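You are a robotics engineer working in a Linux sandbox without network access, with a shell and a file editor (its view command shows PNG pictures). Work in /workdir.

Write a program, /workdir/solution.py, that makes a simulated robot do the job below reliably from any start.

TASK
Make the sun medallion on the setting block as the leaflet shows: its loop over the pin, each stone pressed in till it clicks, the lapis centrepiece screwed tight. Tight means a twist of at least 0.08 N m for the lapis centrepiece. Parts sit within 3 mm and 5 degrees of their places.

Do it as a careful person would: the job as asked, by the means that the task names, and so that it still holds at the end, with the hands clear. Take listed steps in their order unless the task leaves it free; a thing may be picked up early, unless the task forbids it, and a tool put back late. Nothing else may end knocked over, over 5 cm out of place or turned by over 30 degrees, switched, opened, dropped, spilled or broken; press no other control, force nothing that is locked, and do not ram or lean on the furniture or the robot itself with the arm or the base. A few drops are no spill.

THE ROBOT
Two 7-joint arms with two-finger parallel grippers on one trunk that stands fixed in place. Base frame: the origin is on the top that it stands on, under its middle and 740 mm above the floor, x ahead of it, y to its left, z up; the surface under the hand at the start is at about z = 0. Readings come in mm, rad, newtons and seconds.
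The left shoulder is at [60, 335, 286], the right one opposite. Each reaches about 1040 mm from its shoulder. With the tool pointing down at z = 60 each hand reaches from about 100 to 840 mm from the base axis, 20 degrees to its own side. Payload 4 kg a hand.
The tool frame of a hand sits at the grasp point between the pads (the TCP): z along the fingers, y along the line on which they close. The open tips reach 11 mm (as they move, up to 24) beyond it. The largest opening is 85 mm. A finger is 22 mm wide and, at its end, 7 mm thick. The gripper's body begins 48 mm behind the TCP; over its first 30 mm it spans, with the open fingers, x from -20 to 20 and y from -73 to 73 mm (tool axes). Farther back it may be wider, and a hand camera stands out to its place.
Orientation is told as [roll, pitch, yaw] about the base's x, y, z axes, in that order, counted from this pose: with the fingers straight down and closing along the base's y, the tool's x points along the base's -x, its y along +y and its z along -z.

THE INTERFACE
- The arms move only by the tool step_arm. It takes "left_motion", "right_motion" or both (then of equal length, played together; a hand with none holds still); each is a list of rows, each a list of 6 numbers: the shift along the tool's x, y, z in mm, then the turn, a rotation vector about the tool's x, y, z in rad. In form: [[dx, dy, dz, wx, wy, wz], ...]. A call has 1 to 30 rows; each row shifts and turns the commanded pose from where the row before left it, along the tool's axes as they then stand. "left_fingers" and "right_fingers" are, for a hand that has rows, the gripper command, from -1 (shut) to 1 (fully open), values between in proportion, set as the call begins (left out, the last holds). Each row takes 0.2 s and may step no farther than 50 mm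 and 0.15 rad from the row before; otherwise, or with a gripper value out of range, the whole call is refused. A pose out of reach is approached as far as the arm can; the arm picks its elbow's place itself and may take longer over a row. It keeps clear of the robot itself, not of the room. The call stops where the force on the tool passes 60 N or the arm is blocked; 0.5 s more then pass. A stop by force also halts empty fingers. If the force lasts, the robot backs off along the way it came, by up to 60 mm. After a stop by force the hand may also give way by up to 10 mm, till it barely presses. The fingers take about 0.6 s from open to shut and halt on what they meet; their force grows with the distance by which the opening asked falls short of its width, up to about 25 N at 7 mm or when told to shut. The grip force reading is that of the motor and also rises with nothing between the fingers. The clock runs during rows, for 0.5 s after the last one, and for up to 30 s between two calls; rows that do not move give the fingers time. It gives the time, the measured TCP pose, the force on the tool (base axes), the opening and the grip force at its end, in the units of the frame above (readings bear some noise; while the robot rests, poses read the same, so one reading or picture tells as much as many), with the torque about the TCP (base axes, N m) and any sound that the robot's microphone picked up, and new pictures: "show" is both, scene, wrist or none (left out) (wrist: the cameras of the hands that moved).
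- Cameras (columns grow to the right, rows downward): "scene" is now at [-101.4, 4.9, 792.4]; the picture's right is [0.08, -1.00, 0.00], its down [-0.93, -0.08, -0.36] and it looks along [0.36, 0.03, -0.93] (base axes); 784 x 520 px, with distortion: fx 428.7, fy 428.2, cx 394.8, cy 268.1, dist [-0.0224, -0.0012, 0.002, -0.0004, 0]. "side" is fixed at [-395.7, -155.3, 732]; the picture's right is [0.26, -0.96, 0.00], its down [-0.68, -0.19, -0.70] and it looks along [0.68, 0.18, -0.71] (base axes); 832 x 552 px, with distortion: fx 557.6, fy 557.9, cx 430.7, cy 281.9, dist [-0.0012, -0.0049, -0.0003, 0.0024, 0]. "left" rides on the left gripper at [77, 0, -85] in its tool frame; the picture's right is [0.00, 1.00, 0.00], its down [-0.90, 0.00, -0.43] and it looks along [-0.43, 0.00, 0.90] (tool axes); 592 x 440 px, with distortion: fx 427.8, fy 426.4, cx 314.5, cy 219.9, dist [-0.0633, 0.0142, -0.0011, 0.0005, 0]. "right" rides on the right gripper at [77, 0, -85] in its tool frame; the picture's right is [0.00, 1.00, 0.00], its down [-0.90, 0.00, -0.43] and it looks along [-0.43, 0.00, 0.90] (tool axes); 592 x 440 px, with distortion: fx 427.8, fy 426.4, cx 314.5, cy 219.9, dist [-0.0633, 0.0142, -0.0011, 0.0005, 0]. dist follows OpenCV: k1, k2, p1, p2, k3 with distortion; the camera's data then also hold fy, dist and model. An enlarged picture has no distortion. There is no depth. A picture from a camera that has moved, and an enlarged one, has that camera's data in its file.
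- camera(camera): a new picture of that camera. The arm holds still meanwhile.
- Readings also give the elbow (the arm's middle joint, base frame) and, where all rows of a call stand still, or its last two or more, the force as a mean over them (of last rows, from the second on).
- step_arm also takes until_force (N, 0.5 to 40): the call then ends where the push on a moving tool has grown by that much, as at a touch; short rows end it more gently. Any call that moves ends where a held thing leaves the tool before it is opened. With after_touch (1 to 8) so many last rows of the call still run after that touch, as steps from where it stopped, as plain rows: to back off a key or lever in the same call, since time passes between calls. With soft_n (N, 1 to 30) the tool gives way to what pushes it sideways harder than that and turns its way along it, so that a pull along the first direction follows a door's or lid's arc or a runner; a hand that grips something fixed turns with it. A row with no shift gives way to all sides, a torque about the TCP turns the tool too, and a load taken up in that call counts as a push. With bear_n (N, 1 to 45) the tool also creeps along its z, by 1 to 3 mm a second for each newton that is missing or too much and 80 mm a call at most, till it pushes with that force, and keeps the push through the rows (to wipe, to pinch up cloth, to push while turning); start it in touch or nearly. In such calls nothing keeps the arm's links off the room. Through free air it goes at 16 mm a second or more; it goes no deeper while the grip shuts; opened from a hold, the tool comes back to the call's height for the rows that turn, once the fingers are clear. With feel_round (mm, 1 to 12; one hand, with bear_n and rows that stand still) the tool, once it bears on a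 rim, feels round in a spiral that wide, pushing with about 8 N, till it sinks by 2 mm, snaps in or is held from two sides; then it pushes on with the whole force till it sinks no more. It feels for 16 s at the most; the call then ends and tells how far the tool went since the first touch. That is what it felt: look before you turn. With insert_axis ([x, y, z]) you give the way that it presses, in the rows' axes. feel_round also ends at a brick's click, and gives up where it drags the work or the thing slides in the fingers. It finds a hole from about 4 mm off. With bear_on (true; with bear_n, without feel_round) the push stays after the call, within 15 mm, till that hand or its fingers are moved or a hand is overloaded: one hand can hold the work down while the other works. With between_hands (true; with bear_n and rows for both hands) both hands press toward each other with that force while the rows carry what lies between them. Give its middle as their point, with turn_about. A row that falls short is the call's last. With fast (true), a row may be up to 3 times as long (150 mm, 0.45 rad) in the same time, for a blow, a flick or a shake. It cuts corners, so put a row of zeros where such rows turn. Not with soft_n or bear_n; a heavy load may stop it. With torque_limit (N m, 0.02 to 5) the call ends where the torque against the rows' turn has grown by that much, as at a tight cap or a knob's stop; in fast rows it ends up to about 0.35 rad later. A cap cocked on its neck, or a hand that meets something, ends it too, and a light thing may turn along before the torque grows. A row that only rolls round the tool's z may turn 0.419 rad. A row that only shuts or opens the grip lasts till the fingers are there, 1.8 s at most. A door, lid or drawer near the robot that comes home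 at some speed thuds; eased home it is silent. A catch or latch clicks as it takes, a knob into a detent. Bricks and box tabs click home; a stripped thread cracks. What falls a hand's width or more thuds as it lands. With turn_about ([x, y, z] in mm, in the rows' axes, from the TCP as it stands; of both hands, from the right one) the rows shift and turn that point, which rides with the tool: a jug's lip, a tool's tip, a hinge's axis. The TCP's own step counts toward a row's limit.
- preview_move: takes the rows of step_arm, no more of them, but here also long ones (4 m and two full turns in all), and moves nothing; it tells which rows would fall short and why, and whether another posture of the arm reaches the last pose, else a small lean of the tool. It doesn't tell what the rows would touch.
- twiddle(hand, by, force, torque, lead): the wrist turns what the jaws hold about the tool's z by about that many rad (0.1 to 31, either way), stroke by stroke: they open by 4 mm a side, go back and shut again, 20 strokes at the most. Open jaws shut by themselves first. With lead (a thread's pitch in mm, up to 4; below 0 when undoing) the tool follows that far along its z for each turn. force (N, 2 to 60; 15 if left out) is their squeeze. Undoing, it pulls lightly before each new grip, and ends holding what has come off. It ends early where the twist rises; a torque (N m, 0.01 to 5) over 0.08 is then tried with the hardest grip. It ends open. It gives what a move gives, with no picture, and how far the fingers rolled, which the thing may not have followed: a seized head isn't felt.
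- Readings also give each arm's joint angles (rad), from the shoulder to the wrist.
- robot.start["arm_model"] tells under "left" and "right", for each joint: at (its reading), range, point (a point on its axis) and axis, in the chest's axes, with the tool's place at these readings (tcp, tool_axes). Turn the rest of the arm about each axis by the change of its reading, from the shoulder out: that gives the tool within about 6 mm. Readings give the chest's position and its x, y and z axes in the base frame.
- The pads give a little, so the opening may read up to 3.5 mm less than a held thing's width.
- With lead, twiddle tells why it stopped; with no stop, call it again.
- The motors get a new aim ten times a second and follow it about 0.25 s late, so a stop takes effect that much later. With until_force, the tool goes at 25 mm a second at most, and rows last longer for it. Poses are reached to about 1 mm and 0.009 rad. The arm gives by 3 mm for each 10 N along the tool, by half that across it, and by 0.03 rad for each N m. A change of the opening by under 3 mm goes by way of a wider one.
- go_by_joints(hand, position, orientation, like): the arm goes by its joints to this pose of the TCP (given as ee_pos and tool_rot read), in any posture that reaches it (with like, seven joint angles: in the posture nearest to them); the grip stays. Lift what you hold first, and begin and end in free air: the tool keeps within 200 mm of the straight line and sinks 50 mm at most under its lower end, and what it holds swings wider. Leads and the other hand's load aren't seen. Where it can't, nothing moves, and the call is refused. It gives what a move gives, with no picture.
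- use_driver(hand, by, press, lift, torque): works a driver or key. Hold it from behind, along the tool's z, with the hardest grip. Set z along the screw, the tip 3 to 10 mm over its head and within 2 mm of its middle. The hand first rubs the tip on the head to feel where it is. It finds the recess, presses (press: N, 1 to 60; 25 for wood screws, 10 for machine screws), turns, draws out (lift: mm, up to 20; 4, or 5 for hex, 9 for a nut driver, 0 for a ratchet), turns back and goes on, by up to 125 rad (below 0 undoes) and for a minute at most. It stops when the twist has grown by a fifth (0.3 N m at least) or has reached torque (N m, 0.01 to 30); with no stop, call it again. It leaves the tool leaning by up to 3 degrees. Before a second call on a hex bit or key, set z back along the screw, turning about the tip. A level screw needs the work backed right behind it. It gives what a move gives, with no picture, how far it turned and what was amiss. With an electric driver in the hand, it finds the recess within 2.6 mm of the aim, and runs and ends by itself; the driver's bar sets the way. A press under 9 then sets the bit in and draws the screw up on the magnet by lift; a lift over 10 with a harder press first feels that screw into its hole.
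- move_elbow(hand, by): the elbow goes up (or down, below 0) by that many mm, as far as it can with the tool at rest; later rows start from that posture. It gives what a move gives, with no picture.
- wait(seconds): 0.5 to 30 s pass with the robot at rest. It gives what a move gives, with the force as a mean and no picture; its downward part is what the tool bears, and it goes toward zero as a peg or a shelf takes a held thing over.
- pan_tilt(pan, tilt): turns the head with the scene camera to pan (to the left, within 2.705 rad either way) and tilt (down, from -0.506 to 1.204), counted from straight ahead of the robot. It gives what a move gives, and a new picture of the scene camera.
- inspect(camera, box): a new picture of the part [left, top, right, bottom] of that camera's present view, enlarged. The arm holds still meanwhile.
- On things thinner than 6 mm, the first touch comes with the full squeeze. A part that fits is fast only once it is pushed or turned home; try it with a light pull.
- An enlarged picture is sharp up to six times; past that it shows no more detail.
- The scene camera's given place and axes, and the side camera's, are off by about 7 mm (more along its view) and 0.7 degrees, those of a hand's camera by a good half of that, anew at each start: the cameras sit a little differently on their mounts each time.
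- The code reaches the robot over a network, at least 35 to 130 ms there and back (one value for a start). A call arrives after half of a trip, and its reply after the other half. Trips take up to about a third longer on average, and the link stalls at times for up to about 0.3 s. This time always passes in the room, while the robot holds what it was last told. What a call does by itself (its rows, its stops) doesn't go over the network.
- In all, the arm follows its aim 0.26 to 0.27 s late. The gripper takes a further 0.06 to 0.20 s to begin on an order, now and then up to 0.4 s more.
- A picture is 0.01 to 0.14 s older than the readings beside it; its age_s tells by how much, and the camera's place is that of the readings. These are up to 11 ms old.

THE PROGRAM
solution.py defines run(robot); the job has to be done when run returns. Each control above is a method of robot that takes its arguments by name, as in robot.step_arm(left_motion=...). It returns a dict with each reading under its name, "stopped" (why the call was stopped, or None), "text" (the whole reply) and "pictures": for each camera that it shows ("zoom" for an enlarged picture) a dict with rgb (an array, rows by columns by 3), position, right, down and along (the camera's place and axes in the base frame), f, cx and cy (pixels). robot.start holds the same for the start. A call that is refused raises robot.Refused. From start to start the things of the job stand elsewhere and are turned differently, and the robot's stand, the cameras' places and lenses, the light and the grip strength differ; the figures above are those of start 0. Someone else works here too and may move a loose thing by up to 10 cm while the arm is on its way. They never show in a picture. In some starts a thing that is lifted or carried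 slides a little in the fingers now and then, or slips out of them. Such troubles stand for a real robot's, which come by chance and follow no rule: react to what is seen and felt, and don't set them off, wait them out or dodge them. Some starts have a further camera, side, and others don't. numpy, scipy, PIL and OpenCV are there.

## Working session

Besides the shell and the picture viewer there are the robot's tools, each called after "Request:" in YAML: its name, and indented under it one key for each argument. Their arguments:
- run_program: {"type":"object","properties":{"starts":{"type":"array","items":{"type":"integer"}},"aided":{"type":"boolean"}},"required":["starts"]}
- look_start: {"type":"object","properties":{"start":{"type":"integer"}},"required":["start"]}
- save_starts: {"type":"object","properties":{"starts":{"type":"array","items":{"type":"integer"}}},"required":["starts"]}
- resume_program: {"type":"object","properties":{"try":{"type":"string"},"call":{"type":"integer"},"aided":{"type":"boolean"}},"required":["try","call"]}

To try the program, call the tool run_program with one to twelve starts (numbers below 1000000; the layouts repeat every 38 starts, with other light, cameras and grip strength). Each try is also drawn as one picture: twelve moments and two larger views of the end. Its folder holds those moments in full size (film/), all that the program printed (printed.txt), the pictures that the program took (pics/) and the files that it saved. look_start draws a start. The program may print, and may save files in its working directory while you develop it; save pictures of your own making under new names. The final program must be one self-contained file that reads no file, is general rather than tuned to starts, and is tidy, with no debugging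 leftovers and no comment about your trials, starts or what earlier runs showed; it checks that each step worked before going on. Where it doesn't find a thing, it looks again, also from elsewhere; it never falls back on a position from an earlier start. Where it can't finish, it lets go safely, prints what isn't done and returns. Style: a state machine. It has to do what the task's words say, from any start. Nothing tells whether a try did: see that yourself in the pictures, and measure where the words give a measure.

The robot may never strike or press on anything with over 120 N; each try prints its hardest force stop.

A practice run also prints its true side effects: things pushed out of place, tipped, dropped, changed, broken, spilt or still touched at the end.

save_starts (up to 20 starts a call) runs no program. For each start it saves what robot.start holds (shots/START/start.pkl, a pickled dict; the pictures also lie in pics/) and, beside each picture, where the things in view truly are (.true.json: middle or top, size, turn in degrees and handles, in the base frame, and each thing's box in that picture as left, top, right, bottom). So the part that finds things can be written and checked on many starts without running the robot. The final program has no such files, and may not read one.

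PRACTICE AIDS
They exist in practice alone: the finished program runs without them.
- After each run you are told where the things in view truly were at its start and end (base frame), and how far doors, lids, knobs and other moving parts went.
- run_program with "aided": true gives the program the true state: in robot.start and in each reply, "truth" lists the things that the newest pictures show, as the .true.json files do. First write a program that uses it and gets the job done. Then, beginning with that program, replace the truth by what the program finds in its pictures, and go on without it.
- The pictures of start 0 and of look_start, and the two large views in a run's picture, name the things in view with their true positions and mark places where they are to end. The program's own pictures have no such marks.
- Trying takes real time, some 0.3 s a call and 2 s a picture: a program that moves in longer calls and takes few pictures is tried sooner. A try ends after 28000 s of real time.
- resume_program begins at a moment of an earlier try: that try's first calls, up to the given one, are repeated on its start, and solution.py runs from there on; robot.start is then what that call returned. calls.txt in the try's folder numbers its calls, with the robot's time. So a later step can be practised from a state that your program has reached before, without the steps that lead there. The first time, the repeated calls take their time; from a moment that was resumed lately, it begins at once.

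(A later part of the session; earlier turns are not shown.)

Request:
run_program:
  starts: [46,47,48,49,50,51,52,53,54,55,56,57]

```text
start 46: the program ran to its end; ended at 577 s after 257 calls; force stops 0; side effects: none; picture: runs/033_start46/film.png
truly, at the start (base frame, mm): brass sun plate middle [269.0, 304.0, 10.0], turned 76.0 degrees; carnelian stone middle [144.0, 97.0, 7.0], turned 83.0 degrees; carnelian stone middle [279.0, -75.0, 7.0], turned -129.0 degrees; howlite stone middle [149.0, -6.0, 7.0], turned -1.0 degrees; howlite stone middle [213.0, 114.0, 7.0], turned 27.0 degrees; turquoise stone middle [285.0, 22.0, 7.0], turned 95.0 degrees; turquoise stone middle [219.0, -45.0, 7.0], turned 79.0 degrees; amethyst stone middle [239.0, 62.0, 7.0], turned 29.0 degrees; amethyst stone middle [336.0, 2.0, 7.0], turned 83.0 degrees; lapis centrepiece middle [278.0, 454.0, 10.0], turned -83.0 degrees; leaflet middle [478.0, 101.0, 133.0], turned -92.0 degrees
truly, at the end (base frame, mm): brass sun plate middle [286.0, 166.0, 56.0], turned -90.0 degrees; carnelian stone middle [319.0, 152.0, 56.0], turned 46.0 degrees; carnelian stone middle [319.0, 180.0, 56.0], turned -166.0 degrees; howlite stone middle [300.0, 199.0, 56.0], turned 37.0 degrees; howlite stone middle [300.0, 132.0, 56.0], turned 50.0 degrees; turquoise stone middle [272.0, 132.0, 56.0], turned 35.0 degrees; turquoise stone middle [272.0, 199.0, 56.0], turned 124.0 degrees; amethyst stone middle [252.0, 179.0, 56.0], turned 0.0 degrees; amethyst stone middle [252.0, 152.0, 56.0], turned 121.0 degrees; lapis centrepiece middle [286.0, 166.0, 69.0], turned 77.0 degrees
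[256] The medallion is finished.
[257] calls 257 pics 66 sim 576.7 real 511 cpu 37

start 47: the program ran to its end; ended at 536 s after 227 calls; force stops 0; side effects: none; picture: runs/033_start47/film.png
truly, at the start (base frame, mm): brass sun plate middle [434.0, 213.0, 10.0], turned 78.0 degrees; carnelian stone middle [423.0, -56.0, 7.0], turned 75.0 degrees; carnelian stone middle [225.0, 224.0, 7.0], turned 41.0 degrees; howlite stone middle [368.0, -45.0, 7.0], turned -2.0 degrees; howlite stone middle [231.0, 51.0, 7.0], turned 49.0 degrees; turquoise stone middle [437.0, -121.0, 7.0], turned 25.0 degrees; turquoise stone middle [258.0, -141.0, 7.0], turned 179.0 degrees; amethyst stone middle [317.0, 169.0, 7.0], turned 98.0 degrees; amethyst stone middle [278.0, 58.0, 7.0], turned -81.0 degrees; lapis centrepiece middle [300.0, 322.0, 10.0], turned 164.0 degrees; leaflet middle [638.0, 46.0, 133.0], turned -90.0 degrees
truly, at the end (base frame, mm): brass sun plate middle [435.0, 65.0, 56.0], turned -89.0 degrees; carnelian stone middle [468.0, 80.0, 56.0], turned 151.0 degrees; carnelian stone middle [469.0, 52.0, 56.0], turned -99.0 degrees; howlite stone middle [448.0, 99.0, 56.0], turned 74.0 degrees; howlite stone middle [449.0, 32.0, 56.0], turned -70.0 degrees; turquoise stone middle [422.0, 31.0, 56.0], turned -40.0 degrees; turquoise stone middle [420.0, 98.0, 56.0], turned 179.0 degrees; amethyst stone middle [401.0, 50.0, 56.0], turned 152.0 degrees; amethyst stone middle [401.0, 78.0, 56.0], turned 10.0 degrees; lapis centrepiece middle [435.0, 65.0, 69.0], turned -179.0 degrees
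[74] Setback: the right arm was stopped: stopped (right hand): the held thing left the tool; the commanded pose is now the measured one
[152] Setback: the turquoise left the fingers
[226] The medallion is finished.
[227] calls 227 pics 53 sim 535.7 real 480 cpu 21

start 48: the program ran to its end; ended at 482 s after 205 calls; force stops 0; side effects: none; picture: runs/033_start48/film.png
truly, at the start (base frame, mm): brass sun plate middle [416.0, 298.0, 10.0], turned -2.0 degrees; carnelian stone middle [356.0, 92.0, 7.0], turned 18.0 degrees; carnelian stone middle [442.0, -254.0, 7.0], turned -1.0 degrees; howlite stone middle [390.0, -268.0, 7.0], turned 66.0 degrees; howlite stone middle [370.0, -80.0, 7.0], turned 18.0 degrees; turquoise stone middle [399.0, -35.0, 7.0], turned -89.0 degrees; turquoise stone middle [453.0, -99.0, 7.0], turned -144.0 degrees; amethyst stone middle [241.0, -59.0, 7.0], turned 2.0 degrees; amethyst stone middle [391.0, 153.0, 7.0], turned 129.0 degrees; lapis centrepiece middle [319.0, 34.0, 10.0], turned -122.0 degrees; leaflet middle [636.0, 65.0, 133.0], turned -90.0 degrees
truly, at the end (base frame, mm): brass sun plate middle [436.0, 65.0, 56.0], turned -90.0 degrees; carnelian stone middle [469.0, 79.0, 56.0], turned -26.0 degrees; carnelian stone middle [469.0, 51.0, 56.0], turned -56.0 degrees; howlite stone middle [449.0, 31.0, 56.0], turned 118.0 degrees; howlite stone middle [449.0, 99.0, 56.0], turned 93.0 degrees; turquoise stone middle [421.0, 99.0, 56.0], turned -148.0 degrees; turquoise stone middle [421.0, 31.0, 56.0], turned 157.0 degrees; amethyst stone middle [401.0, 79.0, 56.0], turned 92.0 degrees; amethyst stone middle [402.0, 51.0, 56.0], turned 123.0 degrees; lapis centrepiece middle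 [435.0, 65.0, 69.0], turned -167.0 degrees
[70] Setback: the carnelian isn't where it was
[204] The medallion is finished.
[205] calls 205 pics 47 sim 482.3 real 431 cpu 20

start 49: the program ran to its end; ended at 478 s after 193 calls; force stops 0; side effects: none; picture: runs/033_start49/film.png
truly, at the start (base frame, mm): brass sun plate middle [309.0, 337.0, 10.0], turned 145.0 degrees; carnelian stone middle [547.0, -119.0, 7.0], turned 62.0 degrees; carnelian stone middle [325.0, -41.0, 7.0], turned 144.0 degrees; howlite stone middle [511.0, -72.0, 7.0], turned 35.0 degrees; howlite stone middle [427.0, -123.0, 7.0], turned 161.0 degrees; turquoise stone middle [380.0, -45.0, 7.0], turned 2.0 degrees; turquoise stone middle [400.0, -277.0, 7.0], turned -70.0 degrees; amethyst stone middle [169.0, -135.0, 7.0], turned 154.0 degrees; amethyst stone middle [352.0, 42.0, 7.0], turned 39.0 degrees; lapis centrepiece middle [358.0, 139.0, 10.0], turned 37.0 degrees; leaflet middle [641.0, 127.0, 133.0], turned -91.0 degrees
truly, at the end (base frame, mm): brass sun plate middle [435.0, 65.0, 56.0], turned -89.0 degrees; carnelian stone middle [469.0, 52.0, 56.0], turned 47.0 degrees; carnelian stone middle [468.0, 80.0, 56.0], turned 159.0 degrees; howlite stone middle [449.0, 32.0, 56.0], turned 87.0 degrees; howlite stone middle [448.0, 99.0, 56.0], turned -123.0 degrees; turquoise stone middle [420.0, 99.0, 56.0], turned 3.0 degrees; turquoise stone middle [421.0, 31.0, 56.0], turned 51.0 degrees; amethyst stone middle [401.0, 51.0, 56.0], turned 132.0 degrees; amethyst stone middle [401.0, 79.0, 56.0], turned 99.0 degrees; lapis centrepiece middle [435.0, 65.0, 69.0], turned 113.0 degrees
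[192] The medallion is finished.
[193] calls 193 pics 44 sim 477.5 real 425 cpu 18

start 50: the program ran to its end; ended at 482 s after 200 calls; force stops 0; side effects: none; picture: runs/033_start50/film.png
truly, at the start (base frame, mm): brass sun plate middle [291.0, 327.0, 10.0], turned 59.0 degrees; carnelian stone middle [258.0, 166.0, 7.0], turned -108.0 degrees; carnelian stone middle [294.0, -85.0, 7.0], turned -52.0 degrees; howlite stone middle [126.0, -115.0, 7.0], turned 68.0 degrees; howlite stone middle [228.0, -103.0, 7.0], turned -95.0 degrees; turquoise stone middle [144.0, -49.0, 7.0], turned -95.0 degrees; turquoise stone middle [119.0, 60.0, 7.0], turned 74.0 degrees; amethyst stone middle [208.0, -171.0, 7.0], turned -135.0 degrees; amethyst stone middle [120.0, 181.0, 7.0], turned -34.0 degrees; lapis centrepiece middle [34.0, 196.0, 10.0], turned -61.0 degrees; leaflet middle [478.0, -36.0, 133.0], turned -86.0 degrees
truly, at the end (base frame, mm): brass sun plate middle [285.0, 66.0, 56.0], turned -90.0 degrees; carnelian stone middle [319.0, 52.0, 56.0], turned -153.0 degrees; carnelian stone middle [319.0, 80.0, 56.0], turned -96.0 degrees; howlite stone middle [299.0, 32.0, 56.0], turned 114.0 degrees; howlite stone middle [299.0, 99.0, 56.0], turned -20.0 degrees; turquoise stone middle [271.0, 32.0, 56.0], turned 26.0 degrees; turquoise stone middle [271.0, 99.0, 56.0], turned 119.0 degrees; amethyst stone middle [251.0, 51.0, 56.0], turned -164.0 degrees; amethyst stone middle [251.0, 79.0, 56.0], turned 72.0 degrees; lapis centrepiece middle [285.0, 66.0, 69.0], turned -105.0 degrees
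[199] The medallion is finished.
[200] calls 200 pics 44 sim 482.2 real 461 cpu 19

start 51: the program ran to its end; ended at 477 s after 200 calls; force stops 0; side effects: none; picture: runs/033_start51/film.png
truly, at the start (base frame, mm): brass sun plate middle [234.0, 192.0, 10.0], turned -134.0 degrees; carnelian stone middle [333.0, -84.0, 7.0], turned 11.0 degrees; carnelian stone middle [440.0, -150.0, 7.0], turned 162.0 degrees; howlite stone middle [299.0, -260.0, 7.0], turned 115.0 degrees; howlite stone middle [466.0, -65.0, 7.0], turned 137.0 degrees; turquoise stone middle [99.0, -212.0, 7.0], turned -105.0 degrees; turquoise stone middle [188.0, -211.0, 7.0], turned -89.0 degrees; amethyst stone middle [213.0, -168.0, 7.0], turned 119.0 degrees; amethyst stone middle [405.0, -67.0, 7.0], turned 131.0 degrees; lapis centrepiece middle [243.0, -25.0, 10.0], turned -134.0 degrees; leaflet middle [597.0, -61.0, 133.0], turned -91.0 degrees
truly, at the end (base frame, mm): brass sun plate middle [386.0, 15.0, 56.0], turned -89.0 degrees; carnelian stone middle [419.0, 30.0, 56.0], turned -63.0 degrees; carnelian stone middle [419.0, 2.0, 56.0], turned 117.0 degrees; howlite stone middle [400.0, -18.0, 56.0], turned 114.0 degrees; howlite stone middle [399.0, 49.0, 56.0], turned -153.0 degrees; turquoise stone middle [372.0, -19.0, 56.0], turned 16.0 degrees; turquoise stone middle [371.0, 49.0, 56.0], turned -89.0 degrees; amethyst stone middle [352.0, 1.0, 56.0], turned 157.0 degrees; amethyst stone middle [351.0, 29.0, 56.0], turned 102.0 degrees; lapis centrepiece middle [385.0, 15.0, 69.0], turned -42.0 degrees
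[199] The medallion is finished.
[200] calls 200 pics 44 sim 477.2 real 428 cpu 18

start 52: the program ran to its end; ended at 485 s after 211 calls; force stops 0; side effects: none; picture: runs/033_start52/film.png
truly, at the start (base frame, mm): brass sun plate middle [430.0, 210.0, 10.0], turned -83.0 degrees; carnelian stone middle [237.0, 80.0, 7.0], turned 7.0 degrees; carnelian stone middle [332.0, -205.0, 7.0], turned 62.0 degrees; howlite stone middle [346.0, 56.0, 7.0], turned 45.0 degrees; howlite stone middle [282.0, 28.0, 7.0], turned -18.0 degrees; turquoise stone middle [265.0, -230.0, 7.0], turned 131.0 degrees; turquoise stone middle [421.0, -39.0, 7.0], turned 29.0 degrees; amethyst stone middle [341.0, -2.0, 7.0], turned -173.0 degrees; amethyst stone middle [474.0, -115.0, 7.0], turned 164.0 degrees; lapis centrepiece middle [259.0, 270.0, 10.0], turned 127.0 degrees; leaflet middle [629.0, 54.0, 133.0], turned -88.0 degrees
truly, at the end (base frame, mm): brass sun plate middle [436.0, 66.0, 56.0], turned -90.0 degrees; carnelian stone middle [470.0, 80.0, 56.0], turned 81.0 degrees; carnelian stone middle [469.0, 52.0, 56.0], turned 32.0 degrees; howlite stone middle [450.0, 100.0, 56.0], turned 30.0 degrees; howlite stone middle [450.0, 32.0, 56.0], turned 19.0 degrees; turquoise stone middle [422.0, 32.0, 56.0], turned -109.0 degrees; turquoise stone middle [422.0, 100.0, 56.0], turned -2.0 degrees; amethyst stone middle [402.0, 80.0, 56.0], turned -84.0 degrees; amethyst stone middle [402.0, 52.0, 56.0], turned -152.0 degrees; lapis centrepiece middle [436.0, 66.0, 69.0], turned 22.0 degrees
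[36] Setback: the plate isn't where it was
[210] The medallion is finished.
[211] calls 211 pics 49 sim 484.6 real 455 cpu 21

start 53: the program ran to its end; ended at 487 s after 205 calls; force stops 0; side effects: none; picture: runs/033_start53/film.png
truly, at the start (base frame, mm): brass sun plate middle [318.0, 152.0, 10.0], turned 149.0 degrees; carnelian stone middle [282.0, -361.0, 7.0], turned 101.0 degrees; carnelian stone middle [367.0, 20.0, 7.0], turned 34.0 degrees; howlite stone middle [159.0, -233.0, 7.0], turned -163.0 degrees; howlite stone middle [307.0, -134.0, 7.0], turned -108.0 degrees; turquoise stone middle [208.0, -162.0, 7.0], turned 8.0 degrees; turquoise stone middle [326.0, -2.0, 7.0], turned 118.0 degrees; amethyst stone middle [158.0, -380.0, 7.0], turned 170.0 degrees; amethyst stone middle [450.0, -12.0, 7.0], turned -127.0 degrees; lapis centrepiece middle [176.0, -18.0, 10.0], turned 157.0 degrees; leaflet middle [591.0, -101.0, 133.0], turned -91.0 degrees
truly, at the end (base frame, mm): brass sun plate middle [386.0, -84.0, 56.0], turned -90.0 degrees; carnelian stone middle [419.0, -98.0, 56.0], turned -124.0 degrees; carnelian stone middle [419.0, -70.0, 56.0], turned 65.0 degrees; howlite stone middle [399.0, -118.0, 56.0], turned -110.0 degrees; howlite stone middle [399.0, -51.0, 56.0], turned -153.0 degrees; turquoise stone middle [371.0, -118.0, 56.0], turned -36.0 degrees; turquoise stone middle [371.0, -51.0, 56.0], turned 42.0 degrees; amethyst stone middle [352.0, -98.0, 56.0], turned -87.0 degrees; amethyst stone middle [352.0, -70.0, 56.0], turned -112.0 degrees; lapis centrepiece middle [385.0, -84.0, 69.0], turned 83.0 degrees
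[157] Setback: the left arm was stopped: stopped (left hand): the held thing left the tool; the commanded pose is now the measured one
[204] The medallion is finished.
[205] calls 205 pics 47 sim 487.2 real 449 cpu 21

start 54: the program ran to its end; ended at 533 s after 218 calls; force stops 0; side effects: none; picture: runs/033_start54/film.png
truly, at the start (base frame, mm): brass sun plate middle [383.0, 408.0, 10.0], turned 92.0 degrees; carnelian stone middle [296.0, -112.0, 7.0], turned -77.0 degrees; carnelian stone middle [148.0, 249.0, 7.0], turned 169.0 degrees; howlite stone middle [375.0, 291.0, 7.0], turned 100.0 degrees; howlite stone middle [254.0, -85.0, 7.0], turned -23.0 degrees; turquoise stone middle [312.0, 28.0, 7.0], turned 137.0 degrees; turquoise stone middle [214.0, -126.0, 7.0], turned 112.0 degrees; amethyst stone middle [187.0, -28.0, 7.0], turned 100.0 degrees; amethyst stone middle [252.0, 53.0, 7.0], turned -15.0 degrees; lapis centrepiece middle [247.0, 240.0, 10.0], turned -12.0 degrees; leaflet middle [513.0, 93.0, 133.0], turned -90.0 degrees
truly, at the end (base frame, mm): brass sun plate middle [336.0, 165.0, 56.0], turned -89.0 degrees; carnelian stone middle [370.0, 151.0, 56.0], turned 52.0 degrees; carnelian stone middle [369.0, 179.0, 56.0], turned 124.0 degrees; howlite stone middle [349.0, 199.0, 56.0], turned 145.0 degrees; howlite stone middle [350.0, 131.0, 56.0], turned 32.0 degrees; turquoise stone middle [322.0, 131.0, 56.0], turned 77.0 degrees; turquoise stone middle [321.0, 198.0, 56.0], turned 127.0 degrees; amethyst stone middle [302.0, 151.0, 56.0], turned 153.0 degrees; amethyst stone middle [302.0, 178.0, 56.0], turned 73.0 degrees; lapis centrepiece middle [336.0, 165.0, 69.0], turned -22.0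 degrees
[40] Setback: the left hand didn't get there: stopped in row 2 (left hand): the held thing left the tool; the commanded pose is now the measured one
[217] The medallion is finished.
[218] calls 218 pics 49 sim 533.0 real 467 cpu 20

start 55: the program ran to its end; ended at 567 s after 227 calls; force stops 0; side effects: none; picture: runs/033_start55/film.png
truly, at the start (base frame, mm): brass sun plate middle [217.0, 376.0, 10.0], turned 159.0 degrees; carnelian stone middle [188.0, -226.0, 7.0], turned -166.0 degrees; carnelian stone middle [131.0, -48.0, 7.0], turned 145.0 degrees; howlite stone middle [119.0, 59.0, 7.0], turned -54.0 degrees; howlite stone middle [206.0, -84.0, 7.0], turned -150.0 degrees; turquoise stone middle [288.0, -12.0, 7.0], turned 115.0 degrees; turquoise stone middle [18.0, -135.0, 7.0], turned 177.0 degrees; amethyst stone middle [307.0, -71.0, 7.0], turned 44.0 degrees; amethyst stone middle [172.0, 188.0, 7.0], turned 59.0 degrees; lapis centrepiece middle [73.0, 238.0, 10.0], turned -69.0 degrees; leaflet middle [434.0, 191.0, 133.0], turned -88.0 degrees
truly, at the end (base frame, mm): brass sun plate middle [235.0, 116.0, 56.0], turned -90.0 degrees; carnelian stone middle [269.0, 102.0, 56.0], turned 150.0 degrees; carnelian stone middle [268.0, 130.0, 56.0], turned 69.0 degrees; howlite stone middle [249.0, 149.0, 56.0], turned 6.0 degrees; howlite stone middle [249.0, 82.0, 56.0], turned -106.0 degrees; turquoise stone middle [221.0, 149.0, 56.0], turned -123.0 degrees; turquoise stone middle [221.0, 82.0, 56.0], turned 102.0 degrees; amethyst stone middle [201.0, 102.0, 56.0], turned 113.0 degrees; amethyst stone middle [201.0, 129.0, 56.0], turned 7.0 degrees; lapis centrepiece middle [235.0, 116.0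, 69.0], turned -173.0 degrees; leaflet middle [434.0, 191.0, 133.0], turned -88.0 degrees
[41] Setback: no hand can look from several sides
[226] The medallion is finished.
[227] calls 227 pics 49 sim 566.7 real 519 cpu 29

start 56: the program ran to its end; ended at 493 s after 217 calls; force stops 0; side effects: none; picture: runs/033_start56/film.png
truly, at the start (base frame, mm): brass sun plate middle [353.0, 254.0, 10.0], turned 178.0 degrees; carnelian stone middle [273.0, 64.0, 7.0], turned 173.0 degrees; carnelian stone middle [344.0, -82.0, 7.0], turned -120.0 degrees; howlite stone middle [310.0, -179.0, 7.0], turned 70.0 degrees; howlite stone middle [307.0, -277.0, 7.0], turned -100.0 degrees; turquoise stone middle [501.0, -262.0, 7.0], turned -32.0 degrees; turquoise stone middle [142.0, -257.0, 7.0], turned -65.0 degrees; amethyst stone middle [357.0, -191.0, 7.0], turned 45.0 degrees; amethyst stone middle [381.0, 123.0, 7.0], turned -140.0 degrees; lapis centrepiece middle [206.0, 144.0, 10.0], turned 161.0 degrees; leaflet middle [581.0, 40.0, 133.0], turned -95.0 degrees
truly, at the end (base frame, mm): brass sun plate middle [386.0, 16.0, 56.0], turned -90.0 degrees; carnelian stone middle [420.0, 30.0, 56.0], turned -83.0 degrees; carnelian stone middle [419.0, 2.0, 56.0], turned -136.0 degrees; howlite stone middle [400.0, 50.0, 56.0], turned 143.0 degrees; howlite stone middle [400.0, -18.0, 56.0], turned -48.0 degrees; turquoise stone middle [372.0, -18.0, 56.0], turned -33.0 degrees; turquoise stone middle [372.0, 50.0, 56.0], turned -35.0 degrees; amethyst stone middle [352.0, 30.0, 56.0], turned -30.0 degrees; amethyst stone middle [352.0, 2.0, 56.0], turned -102.0 degrees; lapis centrepiece middle [386.0, 16.0, 69.0], turned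 118.0 degrees
[216] The medallion is finished.
[217] calls 217 pics 48 sim 492.6 real 454 cpu 20

start 57: the program ran to its end; ended at 527 s after 241 calls; force stops 0; side effects: none; picture: runs/033_start57/film.png
truly, at the start (base frame, mm): brass sun plate middle [293.0, 203.0, 10.0], turned -105.0 degrees; carnelian stone middle [352.0, 87.0, 7.0], turned -125.0 degrees; carnelian stone middle [183.0, 97.0, 7.0], turned 117.0 degrees; howlite stone middle [356.0, -154.0, 7.0], turned -59.0 degrees; howlite stone middle [407.0, -143.0, 7.0], turned -80.0 degrees; turquoise stone middle [228.0, -135.0, 7.0], turned -61.0 degrees; turquoise stone middle [294.0, -105.0, 7.0], turned -27.0 degrees; amethyst stone middle [251.0, 31.0, 7.0], turned -63.0 degrees; amethyst stone middle [291.0, -234.0, 7.0], turned 77.0 degrees; lapis centrepiece middle [117.0, 18.0, 10.0], turned 171.0 degrees; leaflet middle [543.0, 75.0, 133.0], turned -89.0 degrees
truly, at the end (base frame, mm): brass sun plate middle [335.0, -35.0, 56.0], turned -90.0 degrees; carnelian stone middle [368.0, -48.0, 56.0], turned -169.0 degrees; carnelian stone middle [368.0, -20.0, 56.0], turned 88.0 degrees; howlite stone middle [348.0, -1.0, 56.0], turned 17.0 degrees; howlite stone middle [349.0, -68.0, 56.0], turned -28.0 degrees; turquoise stone middle [320.0, -1.0, 56.0], turned -33.0 degrees; turquoise stone middle [321.0, -68.0, 56.0], turned 49.0 degrees; amethyst stone middle [301.0, -21.0, 56.0], turned -145.0 degrees; amethyst stone middle [301.0, -49.0, 56.0], turned 92.0 degrees; lapis centrepiece middle [335.0, -35.0, 69.0], turned -173.0 degrees
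[61] Setback: the right arm was stopped: stopped (right hand): the held thing left the tool; the commanded pose is now the measured one
[155] Setback: the turquoise gives no steady aim
[240] The medallion is finished.
[241] calls 241 pics 56 sim 526.5 real 479 cpu 29
```

```bash
cd /workdir && cat tr.sh; for s in 46 47 48 49 50 51 52 53 54 55 56 57; do echo -n "$s snaps $(grep -c snap runs/033_start$s/trace.txt) pops $(grep -c "pop" runs/033_start$s/trace.txt) thud $(grep -c "thud" runs/033_start$s/trace.txt); "; done; echo; W=170 ./tr.sh 33:55 25 75 | grep -v step_ | head -70
```

```text
#!/bin/bash
# tr.sh RUN [from-call] [to-call]
r=${1%%:*};s=${1##*:}; [ "$r" = "$1" ] && s="*"; f=$(ls -d /workdir/runs/$(printf %03d $r)_start$s)
awk -v a=${2:-0} -v b=${3:-99999} '{n=substr($1,2)+0; if(n>=a&&n<=b) print}' $f/trace.txt | sed -E "s/T\[[^]]*\] //; s/\{'(left|right)_fingers': (-?[0-9.]{1,4})[0-9]*\}/fing \2/; s/ +/ /g" | cut -c1-${W:-250}
46 snaps 8 pops 0 thud 0; 47 snaps 8 pops 0 thud 1; 48 snaps 8 pops 0 thud 0; 49 snaps 8 pops 0 thud 0; 50 snaps 8 pops 0 thud 0; 51 snaps 8 pops 0 thud 0; 52 snaps 8 pops 0 thud 0; 53 snaps 8 pops 0 thud 0; 54 snaps 8 pops 0 thud 0; 55 snaps 8 pops 0 thud 0; 56 snaps 8 pops 0 thud 0; 57 snaps 8 pops 0 thud 0; 
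[25] pic 7 look_from
[26] go_by l t65.8 p[260.7, 117.0, 129.8] r[0.003, -0.001, 1.555] F[-0.1, -0.1, -0.1] g85.0/0.0 q7 0.768 
[28] pic 8 look_from
[29] go_by l t71.5 p[208.5, 156.6, 185.4] r[-0.004, -0.002, 0.159] F[0.1, 0.4, 0.3] g85.0/0.0 q7 2.129 
[31] pic 9 look_from
[31] > fit_mount ([-0.19 -1.78 -2.2 0.01 0. -0.01] [235.59 114.56 46. ] 0.858)
[31] > find_pins (-0.003 2.669)
[31] > find_gems ((carnelian [131.83 -47.26 0. ]) (amethyst [172.99 187.61 0. ]) (turquoise [287.59 -12.51 0. ]) (None [210.92 -74.67 0. ]))
[31] > find_gems ((amethyst [172.67 188.19 0. ]) (lapis [ 71.22 238.2 0. ]) (turquoise [287.49 -12.8 0. ]))
[31] > find_gems ()
[31] > find_gems ((amethyst [173.46 187.77 0. ]) (turquoise [288.29 -12.47 0. ]))
[31] == approach ('plate', None)
[31] > choose_grip right [222.67 374.37 30.18] [ 0. 11.46 -75. ] gap 26.0
[33] go_by l t80.0 p[185.6, 298.0, 440.1] r[0.0, -0.004, 0.783] F[0.4, 0.8, -0.2] g85.0/0.0 q7 1.986 
[34] go_by l t84.4 p[107.2, 450.9, 440.1] r[-0.002, -0.002, 2.246] F[-0.2, 0.8, 0.8] g85.0/0.0 q7 1.939 
[35] go_by r t89.4 p[222.3, 374.2, 109.9] r[0.0, 0.199, -1.304] F[-0.3, 0.1, -0.1] g26.0/0.0 q7 0.548 
[36] pic 10 look_round
[36] > find_plate ([217.43 375.99 0. ] -0.367)
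[36] > fit_plate ([217.76 375.54 0. ] [ 0. 0. -20.87] 0.936)
[36] > find_loop ([ 0. 0. -20.87] 0.0)
[36] > fit_plate ([217.76 375.54 0. ] [ 0. 0. -20.87] 0.936)
[36] > find_gems ()
[36] == search_plate ('plate', None) [217.43 375.99 10. ]
[38] go_by r t106.9 p[202.0, 329.1, 184.8] r[0.004, 0.002, 2.396] F[0.0, 0.2, -0.1] g85.2/0.1 q7 -2.089 
[40] pic 11 look_from
[41] !! Setback: no hand can look from several sides
[41] == recover ('plate', None)
[41] == peer_at ('plate', None) [216.25 374.61 0. ]
[42] go_by r t113.1 p[258.2, 303.3, 136.6] r[0.0, -0.445, 2.096] F[0.5, -0.3, -0.2] g85.2/0.0 q7 -2.021 
[43] pic 12 look_round
[43] > find_plate ([217.75 376.11 0. ] -1.937)
[43] > fit_plate ([217.48 376.15 0. ] [ 0. 0. -110.94] 0.925)
[43] > find_loop ([ 0. 0. -110.94] 0.77)
[43] > fit_plate ([217.48 376.15 0. ] [ 0. 0. -110.94] 0.925)
[43] > find_gems ()
[43] == approach ('plate', None)
[43] > choose_grip right [219.31 371.73 30.18] [ 0. -11.46 112.5 ] gap 26.0
[45] go_by r t118.5 p[218.8, 371.8, 110.1] r[0.002, -0.199, 1.965] F[-0.4, -0.5, -0.1] g25.9/0.0 q7 -2.435 
[46] pic 13 look_round
[46] > find_plate ([217.48 376.65 0. ] -1.937)
[46] > fit_plate ([217.25 376.2 0. ] [ 0. 0. -110.95] 0.951)
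[46] > find_loop ([ 0. 0. -110.95] 1.301)
[46] > fit_plate ([217.25 376.2 0. ] [ 0. 0. -110.95] 0.951)
[46] > find_gems ()
[46] > choose_grip right [219.08 371.78 30.18] [ 0. -11.46 112.5 ] gap 26.0
[46] == grasp ('plate', None)
[48] pic 14 examine
[48] > fit_plate ([217.16 375.88 0. ] [ 0. 0. -110.96] 0.878)
[52] == lay_plate ('plate', None)
[53] go_by r t136.2 p[239.4, 117.5, 104.2] r[0.002, -0.199, -2.387] F[0.0, 0.4, -2.9] g15.3/34.1 q7 -0.375 
[55] pic 15 measure_held_plate
[55] > fit_plate ([235.84 113.38 73.02] [ 0.84 -0.67 -0.42] 0.609)
[58] pic 16 measure_held_plate
[58] > fit_plate ([235.78 115.39 46.57] [ 0.24 -0.15 0.1 ] 0.94)
[60] == check_plate ('plate', None)
[61] pic 17 check_plate
[61] > fit_plate ([235.56 115.35 46. ] [0. 0. 0.13] 0.934)
[61] == approach ('carnelian', 22.5)
[61] > choose_grip right [131.83 -47.26 29.38] [ 0. 0. -165.] gap 27.0
[62] go_by r t148.9 p[132.0, -47.7, 109.0] r[-0.004, -0.004, -2.88] F[-0.1, -0.6, 0.0] g27.3/0.1 q7 -1.031 
[63] pic 18 look_round
[63] > find_gems ((carnelian [131.29 -47.77 0. ]) (howlite [206.34 -85.41 0. ]) (howlite [117.08 60.04 0. ]))
[63] > choose_grip right [131.29 -47.77 29.38] [ 0. 0. -165.] gap 27.0
[63] == grasp ('carnelian', 22.5)
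[65] pic 19 examine
[65] > pose_gem ([132.6 -47.48 7.5 ] [0. 0. 1.] 1.011 carnelian)
[68] == carry_gem ('carnelian', 22.5)
[69] go_by r t162.8 p[269.3, 129.4, 169.6] r[0.004, 0.0, 2.098] F[0.3, -0.1, 0.6] g16.0/33.5 q7 -2.173 
[70] go_by r t164.1 p[269.0, 129.7, 109.5] r[0.004, 0.0, 2.098] F[-0.6, 0.1, 0.1] g16.0/33.6 q7 -2.168 
[70] == press_stone ('carnelian', 22.5)
```

```bash
cd /workdir && W=170 ./tr.sh 33:57 135 175 | head -70
```

```text
[135] step_ l t251.3 p[229.8, -135.3, 50.0] r[0.002, -0.002, 2.885] F[0.1, -0.2, -0.1] g27.0/0.0 q7 -0.962 
[136] step_ l t254.1 p[228.1, -134.5, 31.6] r[0.0, -0.002, 2.885] F[-0.4, 0.2, -0.3] g27.0/0.0 q7 -0.963 {'until_force': 4.0} 
[137] step_ l t256.4 p[228.1, -134.6, 31.9] r[0.002, 0.0, 2.88] F[-0.1, 0.3, 0.1] g15.7/29.1 q7 -0.96 fing -1.0 
[138] step_ l t258.2 p[228.1, -135.5, 110.7] r[0.002, 0.0, 2.88] F[0.6, 0.2, -0.3] g15.7/29.0 q7 -0.96 
[138] == carry_gem ('turquoise', 112.5)
[139] go_by l t260.4 p[321.2, -1.4, 111.9] r[0.002, -0.002, -2.627] F[0.1, -0.1, 0.7] g15.7/28.9 q7 -1.405 
[139] == press_stone ('turquoise', 112.5)
[140] step_ l t262.0 p[321.5, -0.7, 90.3] r[0.002, 0.0, -2.627] F[0.5, -0.1, -0.7] g15.7/28.1 q7 -1.401 
[141] pic 33 misfit
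[141] > fit_plate ([335.1 -35.31 46. ] [ 0. 0. -0.03] 0.79)
[141] > fit_gem ([321.05 -1.22 65.9 ] 0.874)
[141] > misfit [ 0.14 -0.45 0. ]
[142] step_ l t263.5 p[321.7, -1.0, 88.1] r[0.0, 0.0, -2.627] F[-1.6, -0.6, 0.5] g15.7/28.7 q7 -1.401 
[143] step_ l t265.4 p[321.8, -0.9, 81.3] r[0.0, 0.0, -2.627] F[0.7, 0.1, 0.9] g15.7/28.5 q7 -1.401 {'until_force': 6.0} stopped in row 7 (left hand): touch ['heard: snap
[143] > foot_height 3.40
[144] step_ l t267.5 p[321.7, 0.0, 81.3] r[0.0, 0.0, -2.627] F[0.6, -0.2, -0.2] g22.2/0.1 q7 -1.4 fing -0.48 
[145] step_ l t268.7 p[320.9, -0.2, 112.8] r[0.002, 0.0, -2.627] F[-0.9, 1.0, -0.5] g22.2/0.0 q7 -1.401 
[145] == approach ('turquoise', -112.5)
[145] > choose_grip left [ 290.43 -115.86 29.2 ] [ 0. -11.46 75. ] gap 24.0
[146] go_by l t275.9 p[286.3, -131.3, 107.4] r[-0.002, -0.197, 1.314] F[-0.5, 0.1, -0.3] g22.2/0.0 q7 0.599 
[147] pic 34 look_round
[147] > find_gems ((turquoise [ 293.57 -107.99 0. ]))
[147] > choose_grip left [ 290.57 -113.18 30.88] [ 0. 0. 60.] gap 22.0
[147] > choose_grip left [ 290.57 -113.18 30.88] [ 0. 0. 60.] gap 22.0
[148] go_by l t278.7 p[290.3, -113.3, 110.8] r[-0.002, -0.005, 1.047] F[0.8, 0.1, -0.6] g22.2/0.1 q7 0.974 
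[149] pic 35 look_round
[149] > find_gems ((turquoise [ 293.72 -106.14 0. ]))
[149] > choose_grip left [ 290.96 -116.44 29.2 ] [ 0. -11.46 75. ] gap 24.0
[149] > choose_grip left [ 290.96 -116.44 29.2 ] [ 0. -11.46 75. ] gap 24.0
[150] go_by l t282.0 p[287.3, -131.6, 107.1] r[0.002, -0.199, 1.309] F[0.3, -0.5, -0.2] g22.2/0.1 q7 0.618 
[151] pic 36 look_round
[151] > find_gems ((turquoise [ 293.14 -108.15 0. ]))
[151] > choose_grip left [ 290.14 -113.35 30.88] [ 0. 0. 60.] gap 22.0
[151] > choose_grip left [ 290.14 -113.35 30.88] [ 0. 0. 60.] gap 22.0
[152] go_by l t284.6 p[290.0, -113.6, 111.0] r[0.0, 0.002, 1.049] F[0.2, -0.2, -0.3] g22.2/0.1 q7 0.99 
[153] pic 37 look_round
[153] > find_gems ((turquoise [ 293.71 -106.37 0. ]))
[153] > choose_grip left [ 290.95 -116.67 29.2 ] [ 0. -11.46 75. ] gap 24.0
[153] > choose_grip left [ 290.95 -116.67 29.2 ] [ 0. -11.46 75. ] gap 24.0
[154] go_by l t288.0 p[286.9, -132.4, 107.8] r[-0.003, -0.199, 1.307] F[-0.8, -0.6, 0.1] g22.2/0.1 q7 0.602 
[155] pic 38 look_round
[155] > find_gems ((turquoise [ 293.43 -108.19 0. ]))
[155] > choose_grip left [ 290.43 -113.39 30.88] [ 0. 0. 60.] gap 22.0
[155] !! Setback: the turquoise gives no steady aim
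[155] == recover ('turquoise', -112.5)
[156] step_ l t289.4 p[286.0, -131.4, 115.5] r[-0.003, -0.197, 1.307] F[-0.5, 0.7, -0.5] g22.2/0.0 q7 0.604 
[156] == approach ('turquoise', -112.5)
[156] > choose_grip left [ 290.43 -113.39 30.88] [ 0. 0. 60.] gap 22.0
[157] go_by l t291.6 p[290.5, -112.8, 111.1] r[0.004, 0.002, 1.051] F[-0.9, 0.1, -0.4] g22.2/0.0 q7 0.983 
[158] pic 39 look_round
[158] > find_gems ((turquoise [ 293.37 -106.5 0. ]))
[158] > choose_grip left [ 290.61 -116.8 29.2 ] [ 0. -11.46 75. ] gap 24.0
[158] > choose_grip left [ 290.61 -116.8 29.2 ] [ 0. -11.46 75. ] gap 24.0
[159] go_by l t294.9 p[286.6, -132.2, 107.9] r[0.002, -0.199, 1.309] F[-0.4, -0.3, -0.4] g22.2/0.0 q7 0.607 
[160] pic 40 look_round
[160] > find_gems ((turquoise [ 293.08 -107.67 0. ]))
[160] > choose_grip left [ 290.32 -117.97 29.2 ] [ 0. -11.46 75. ] gap 24.0
[160] == grasp ('turquoise', -112.5)
[161] step_ l t297.4 p[289.9, -123.2, 47.7] r[0.003, -0.201, 1.307] F[0.0, -0.2, 0.4] g23.7/0.0 q7 0.597 fing -0.43 
[162] pic 41 examine
[162] > pose_gem ([ 292.79 -107.67 7.5 ] [0. 0. 1.] 0.722 turquoise)
[163] step_ l t301.0 p[290.2, -118.3, 29.9] r[0.003, -0.201, 1.307] F[0.1, -0.3, 1.3] g23.7/0.1 q7 0.593 {'until_force': 4.0} 
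[164] step_ l t303.2 p[290.2, -118.2, 29.8] r[0.003, -0.201, 1.307] F[-0.7, 0.3, -0.1] g15.6/28.8 q7 0.593 fing -1.0 
[165] step_ l t305.1 p[286.4, -134.6, 108.2] r[0.003, -0.201, 1.307] F[0.4, 0.8, 0.2] g15.6/28.9 q7 0.597 
[165] == put_down ('turquoise', -112.5)
[166] go_by l t306.7 p[303.1, -164.3, 109.4] r[0.002, -0.202, 1.57] F[-0.4, 0.0, -1.7] g15.6/28.5 q7 0.394 
[167] step_ l t308.2 p[303.3, -164.6, 42.7] r[0.002, -0.201, 1.569] F[0.2, 0.1, 0.3] g15.6/29.1 q7 0.38 
[168] step_ l t310.6 p[302.5, -165.3, 29.6] r[0.002, -0.201, 1.569] F[-0.4, -0.2, 0.9] g15.6/28.9 q7 0.377 {'until_force': 3.0} stopped in row 9 (left hand): touch 
[169] step_ l t312.6 p[302.5, -165.3, 29.6] r[0.002, -0.201, 1.569] F[0.0, 0.2, -0.4] g26.6/0.1 q7 0.377 fing -0.36 
[170] step_ l t314.2 p[303.1, -163.9, 109.8] r[0.002, -0.201, 1.569] F[-0.1, -1.2, 0.4] g26.6/0.0 q7 0.387 
```

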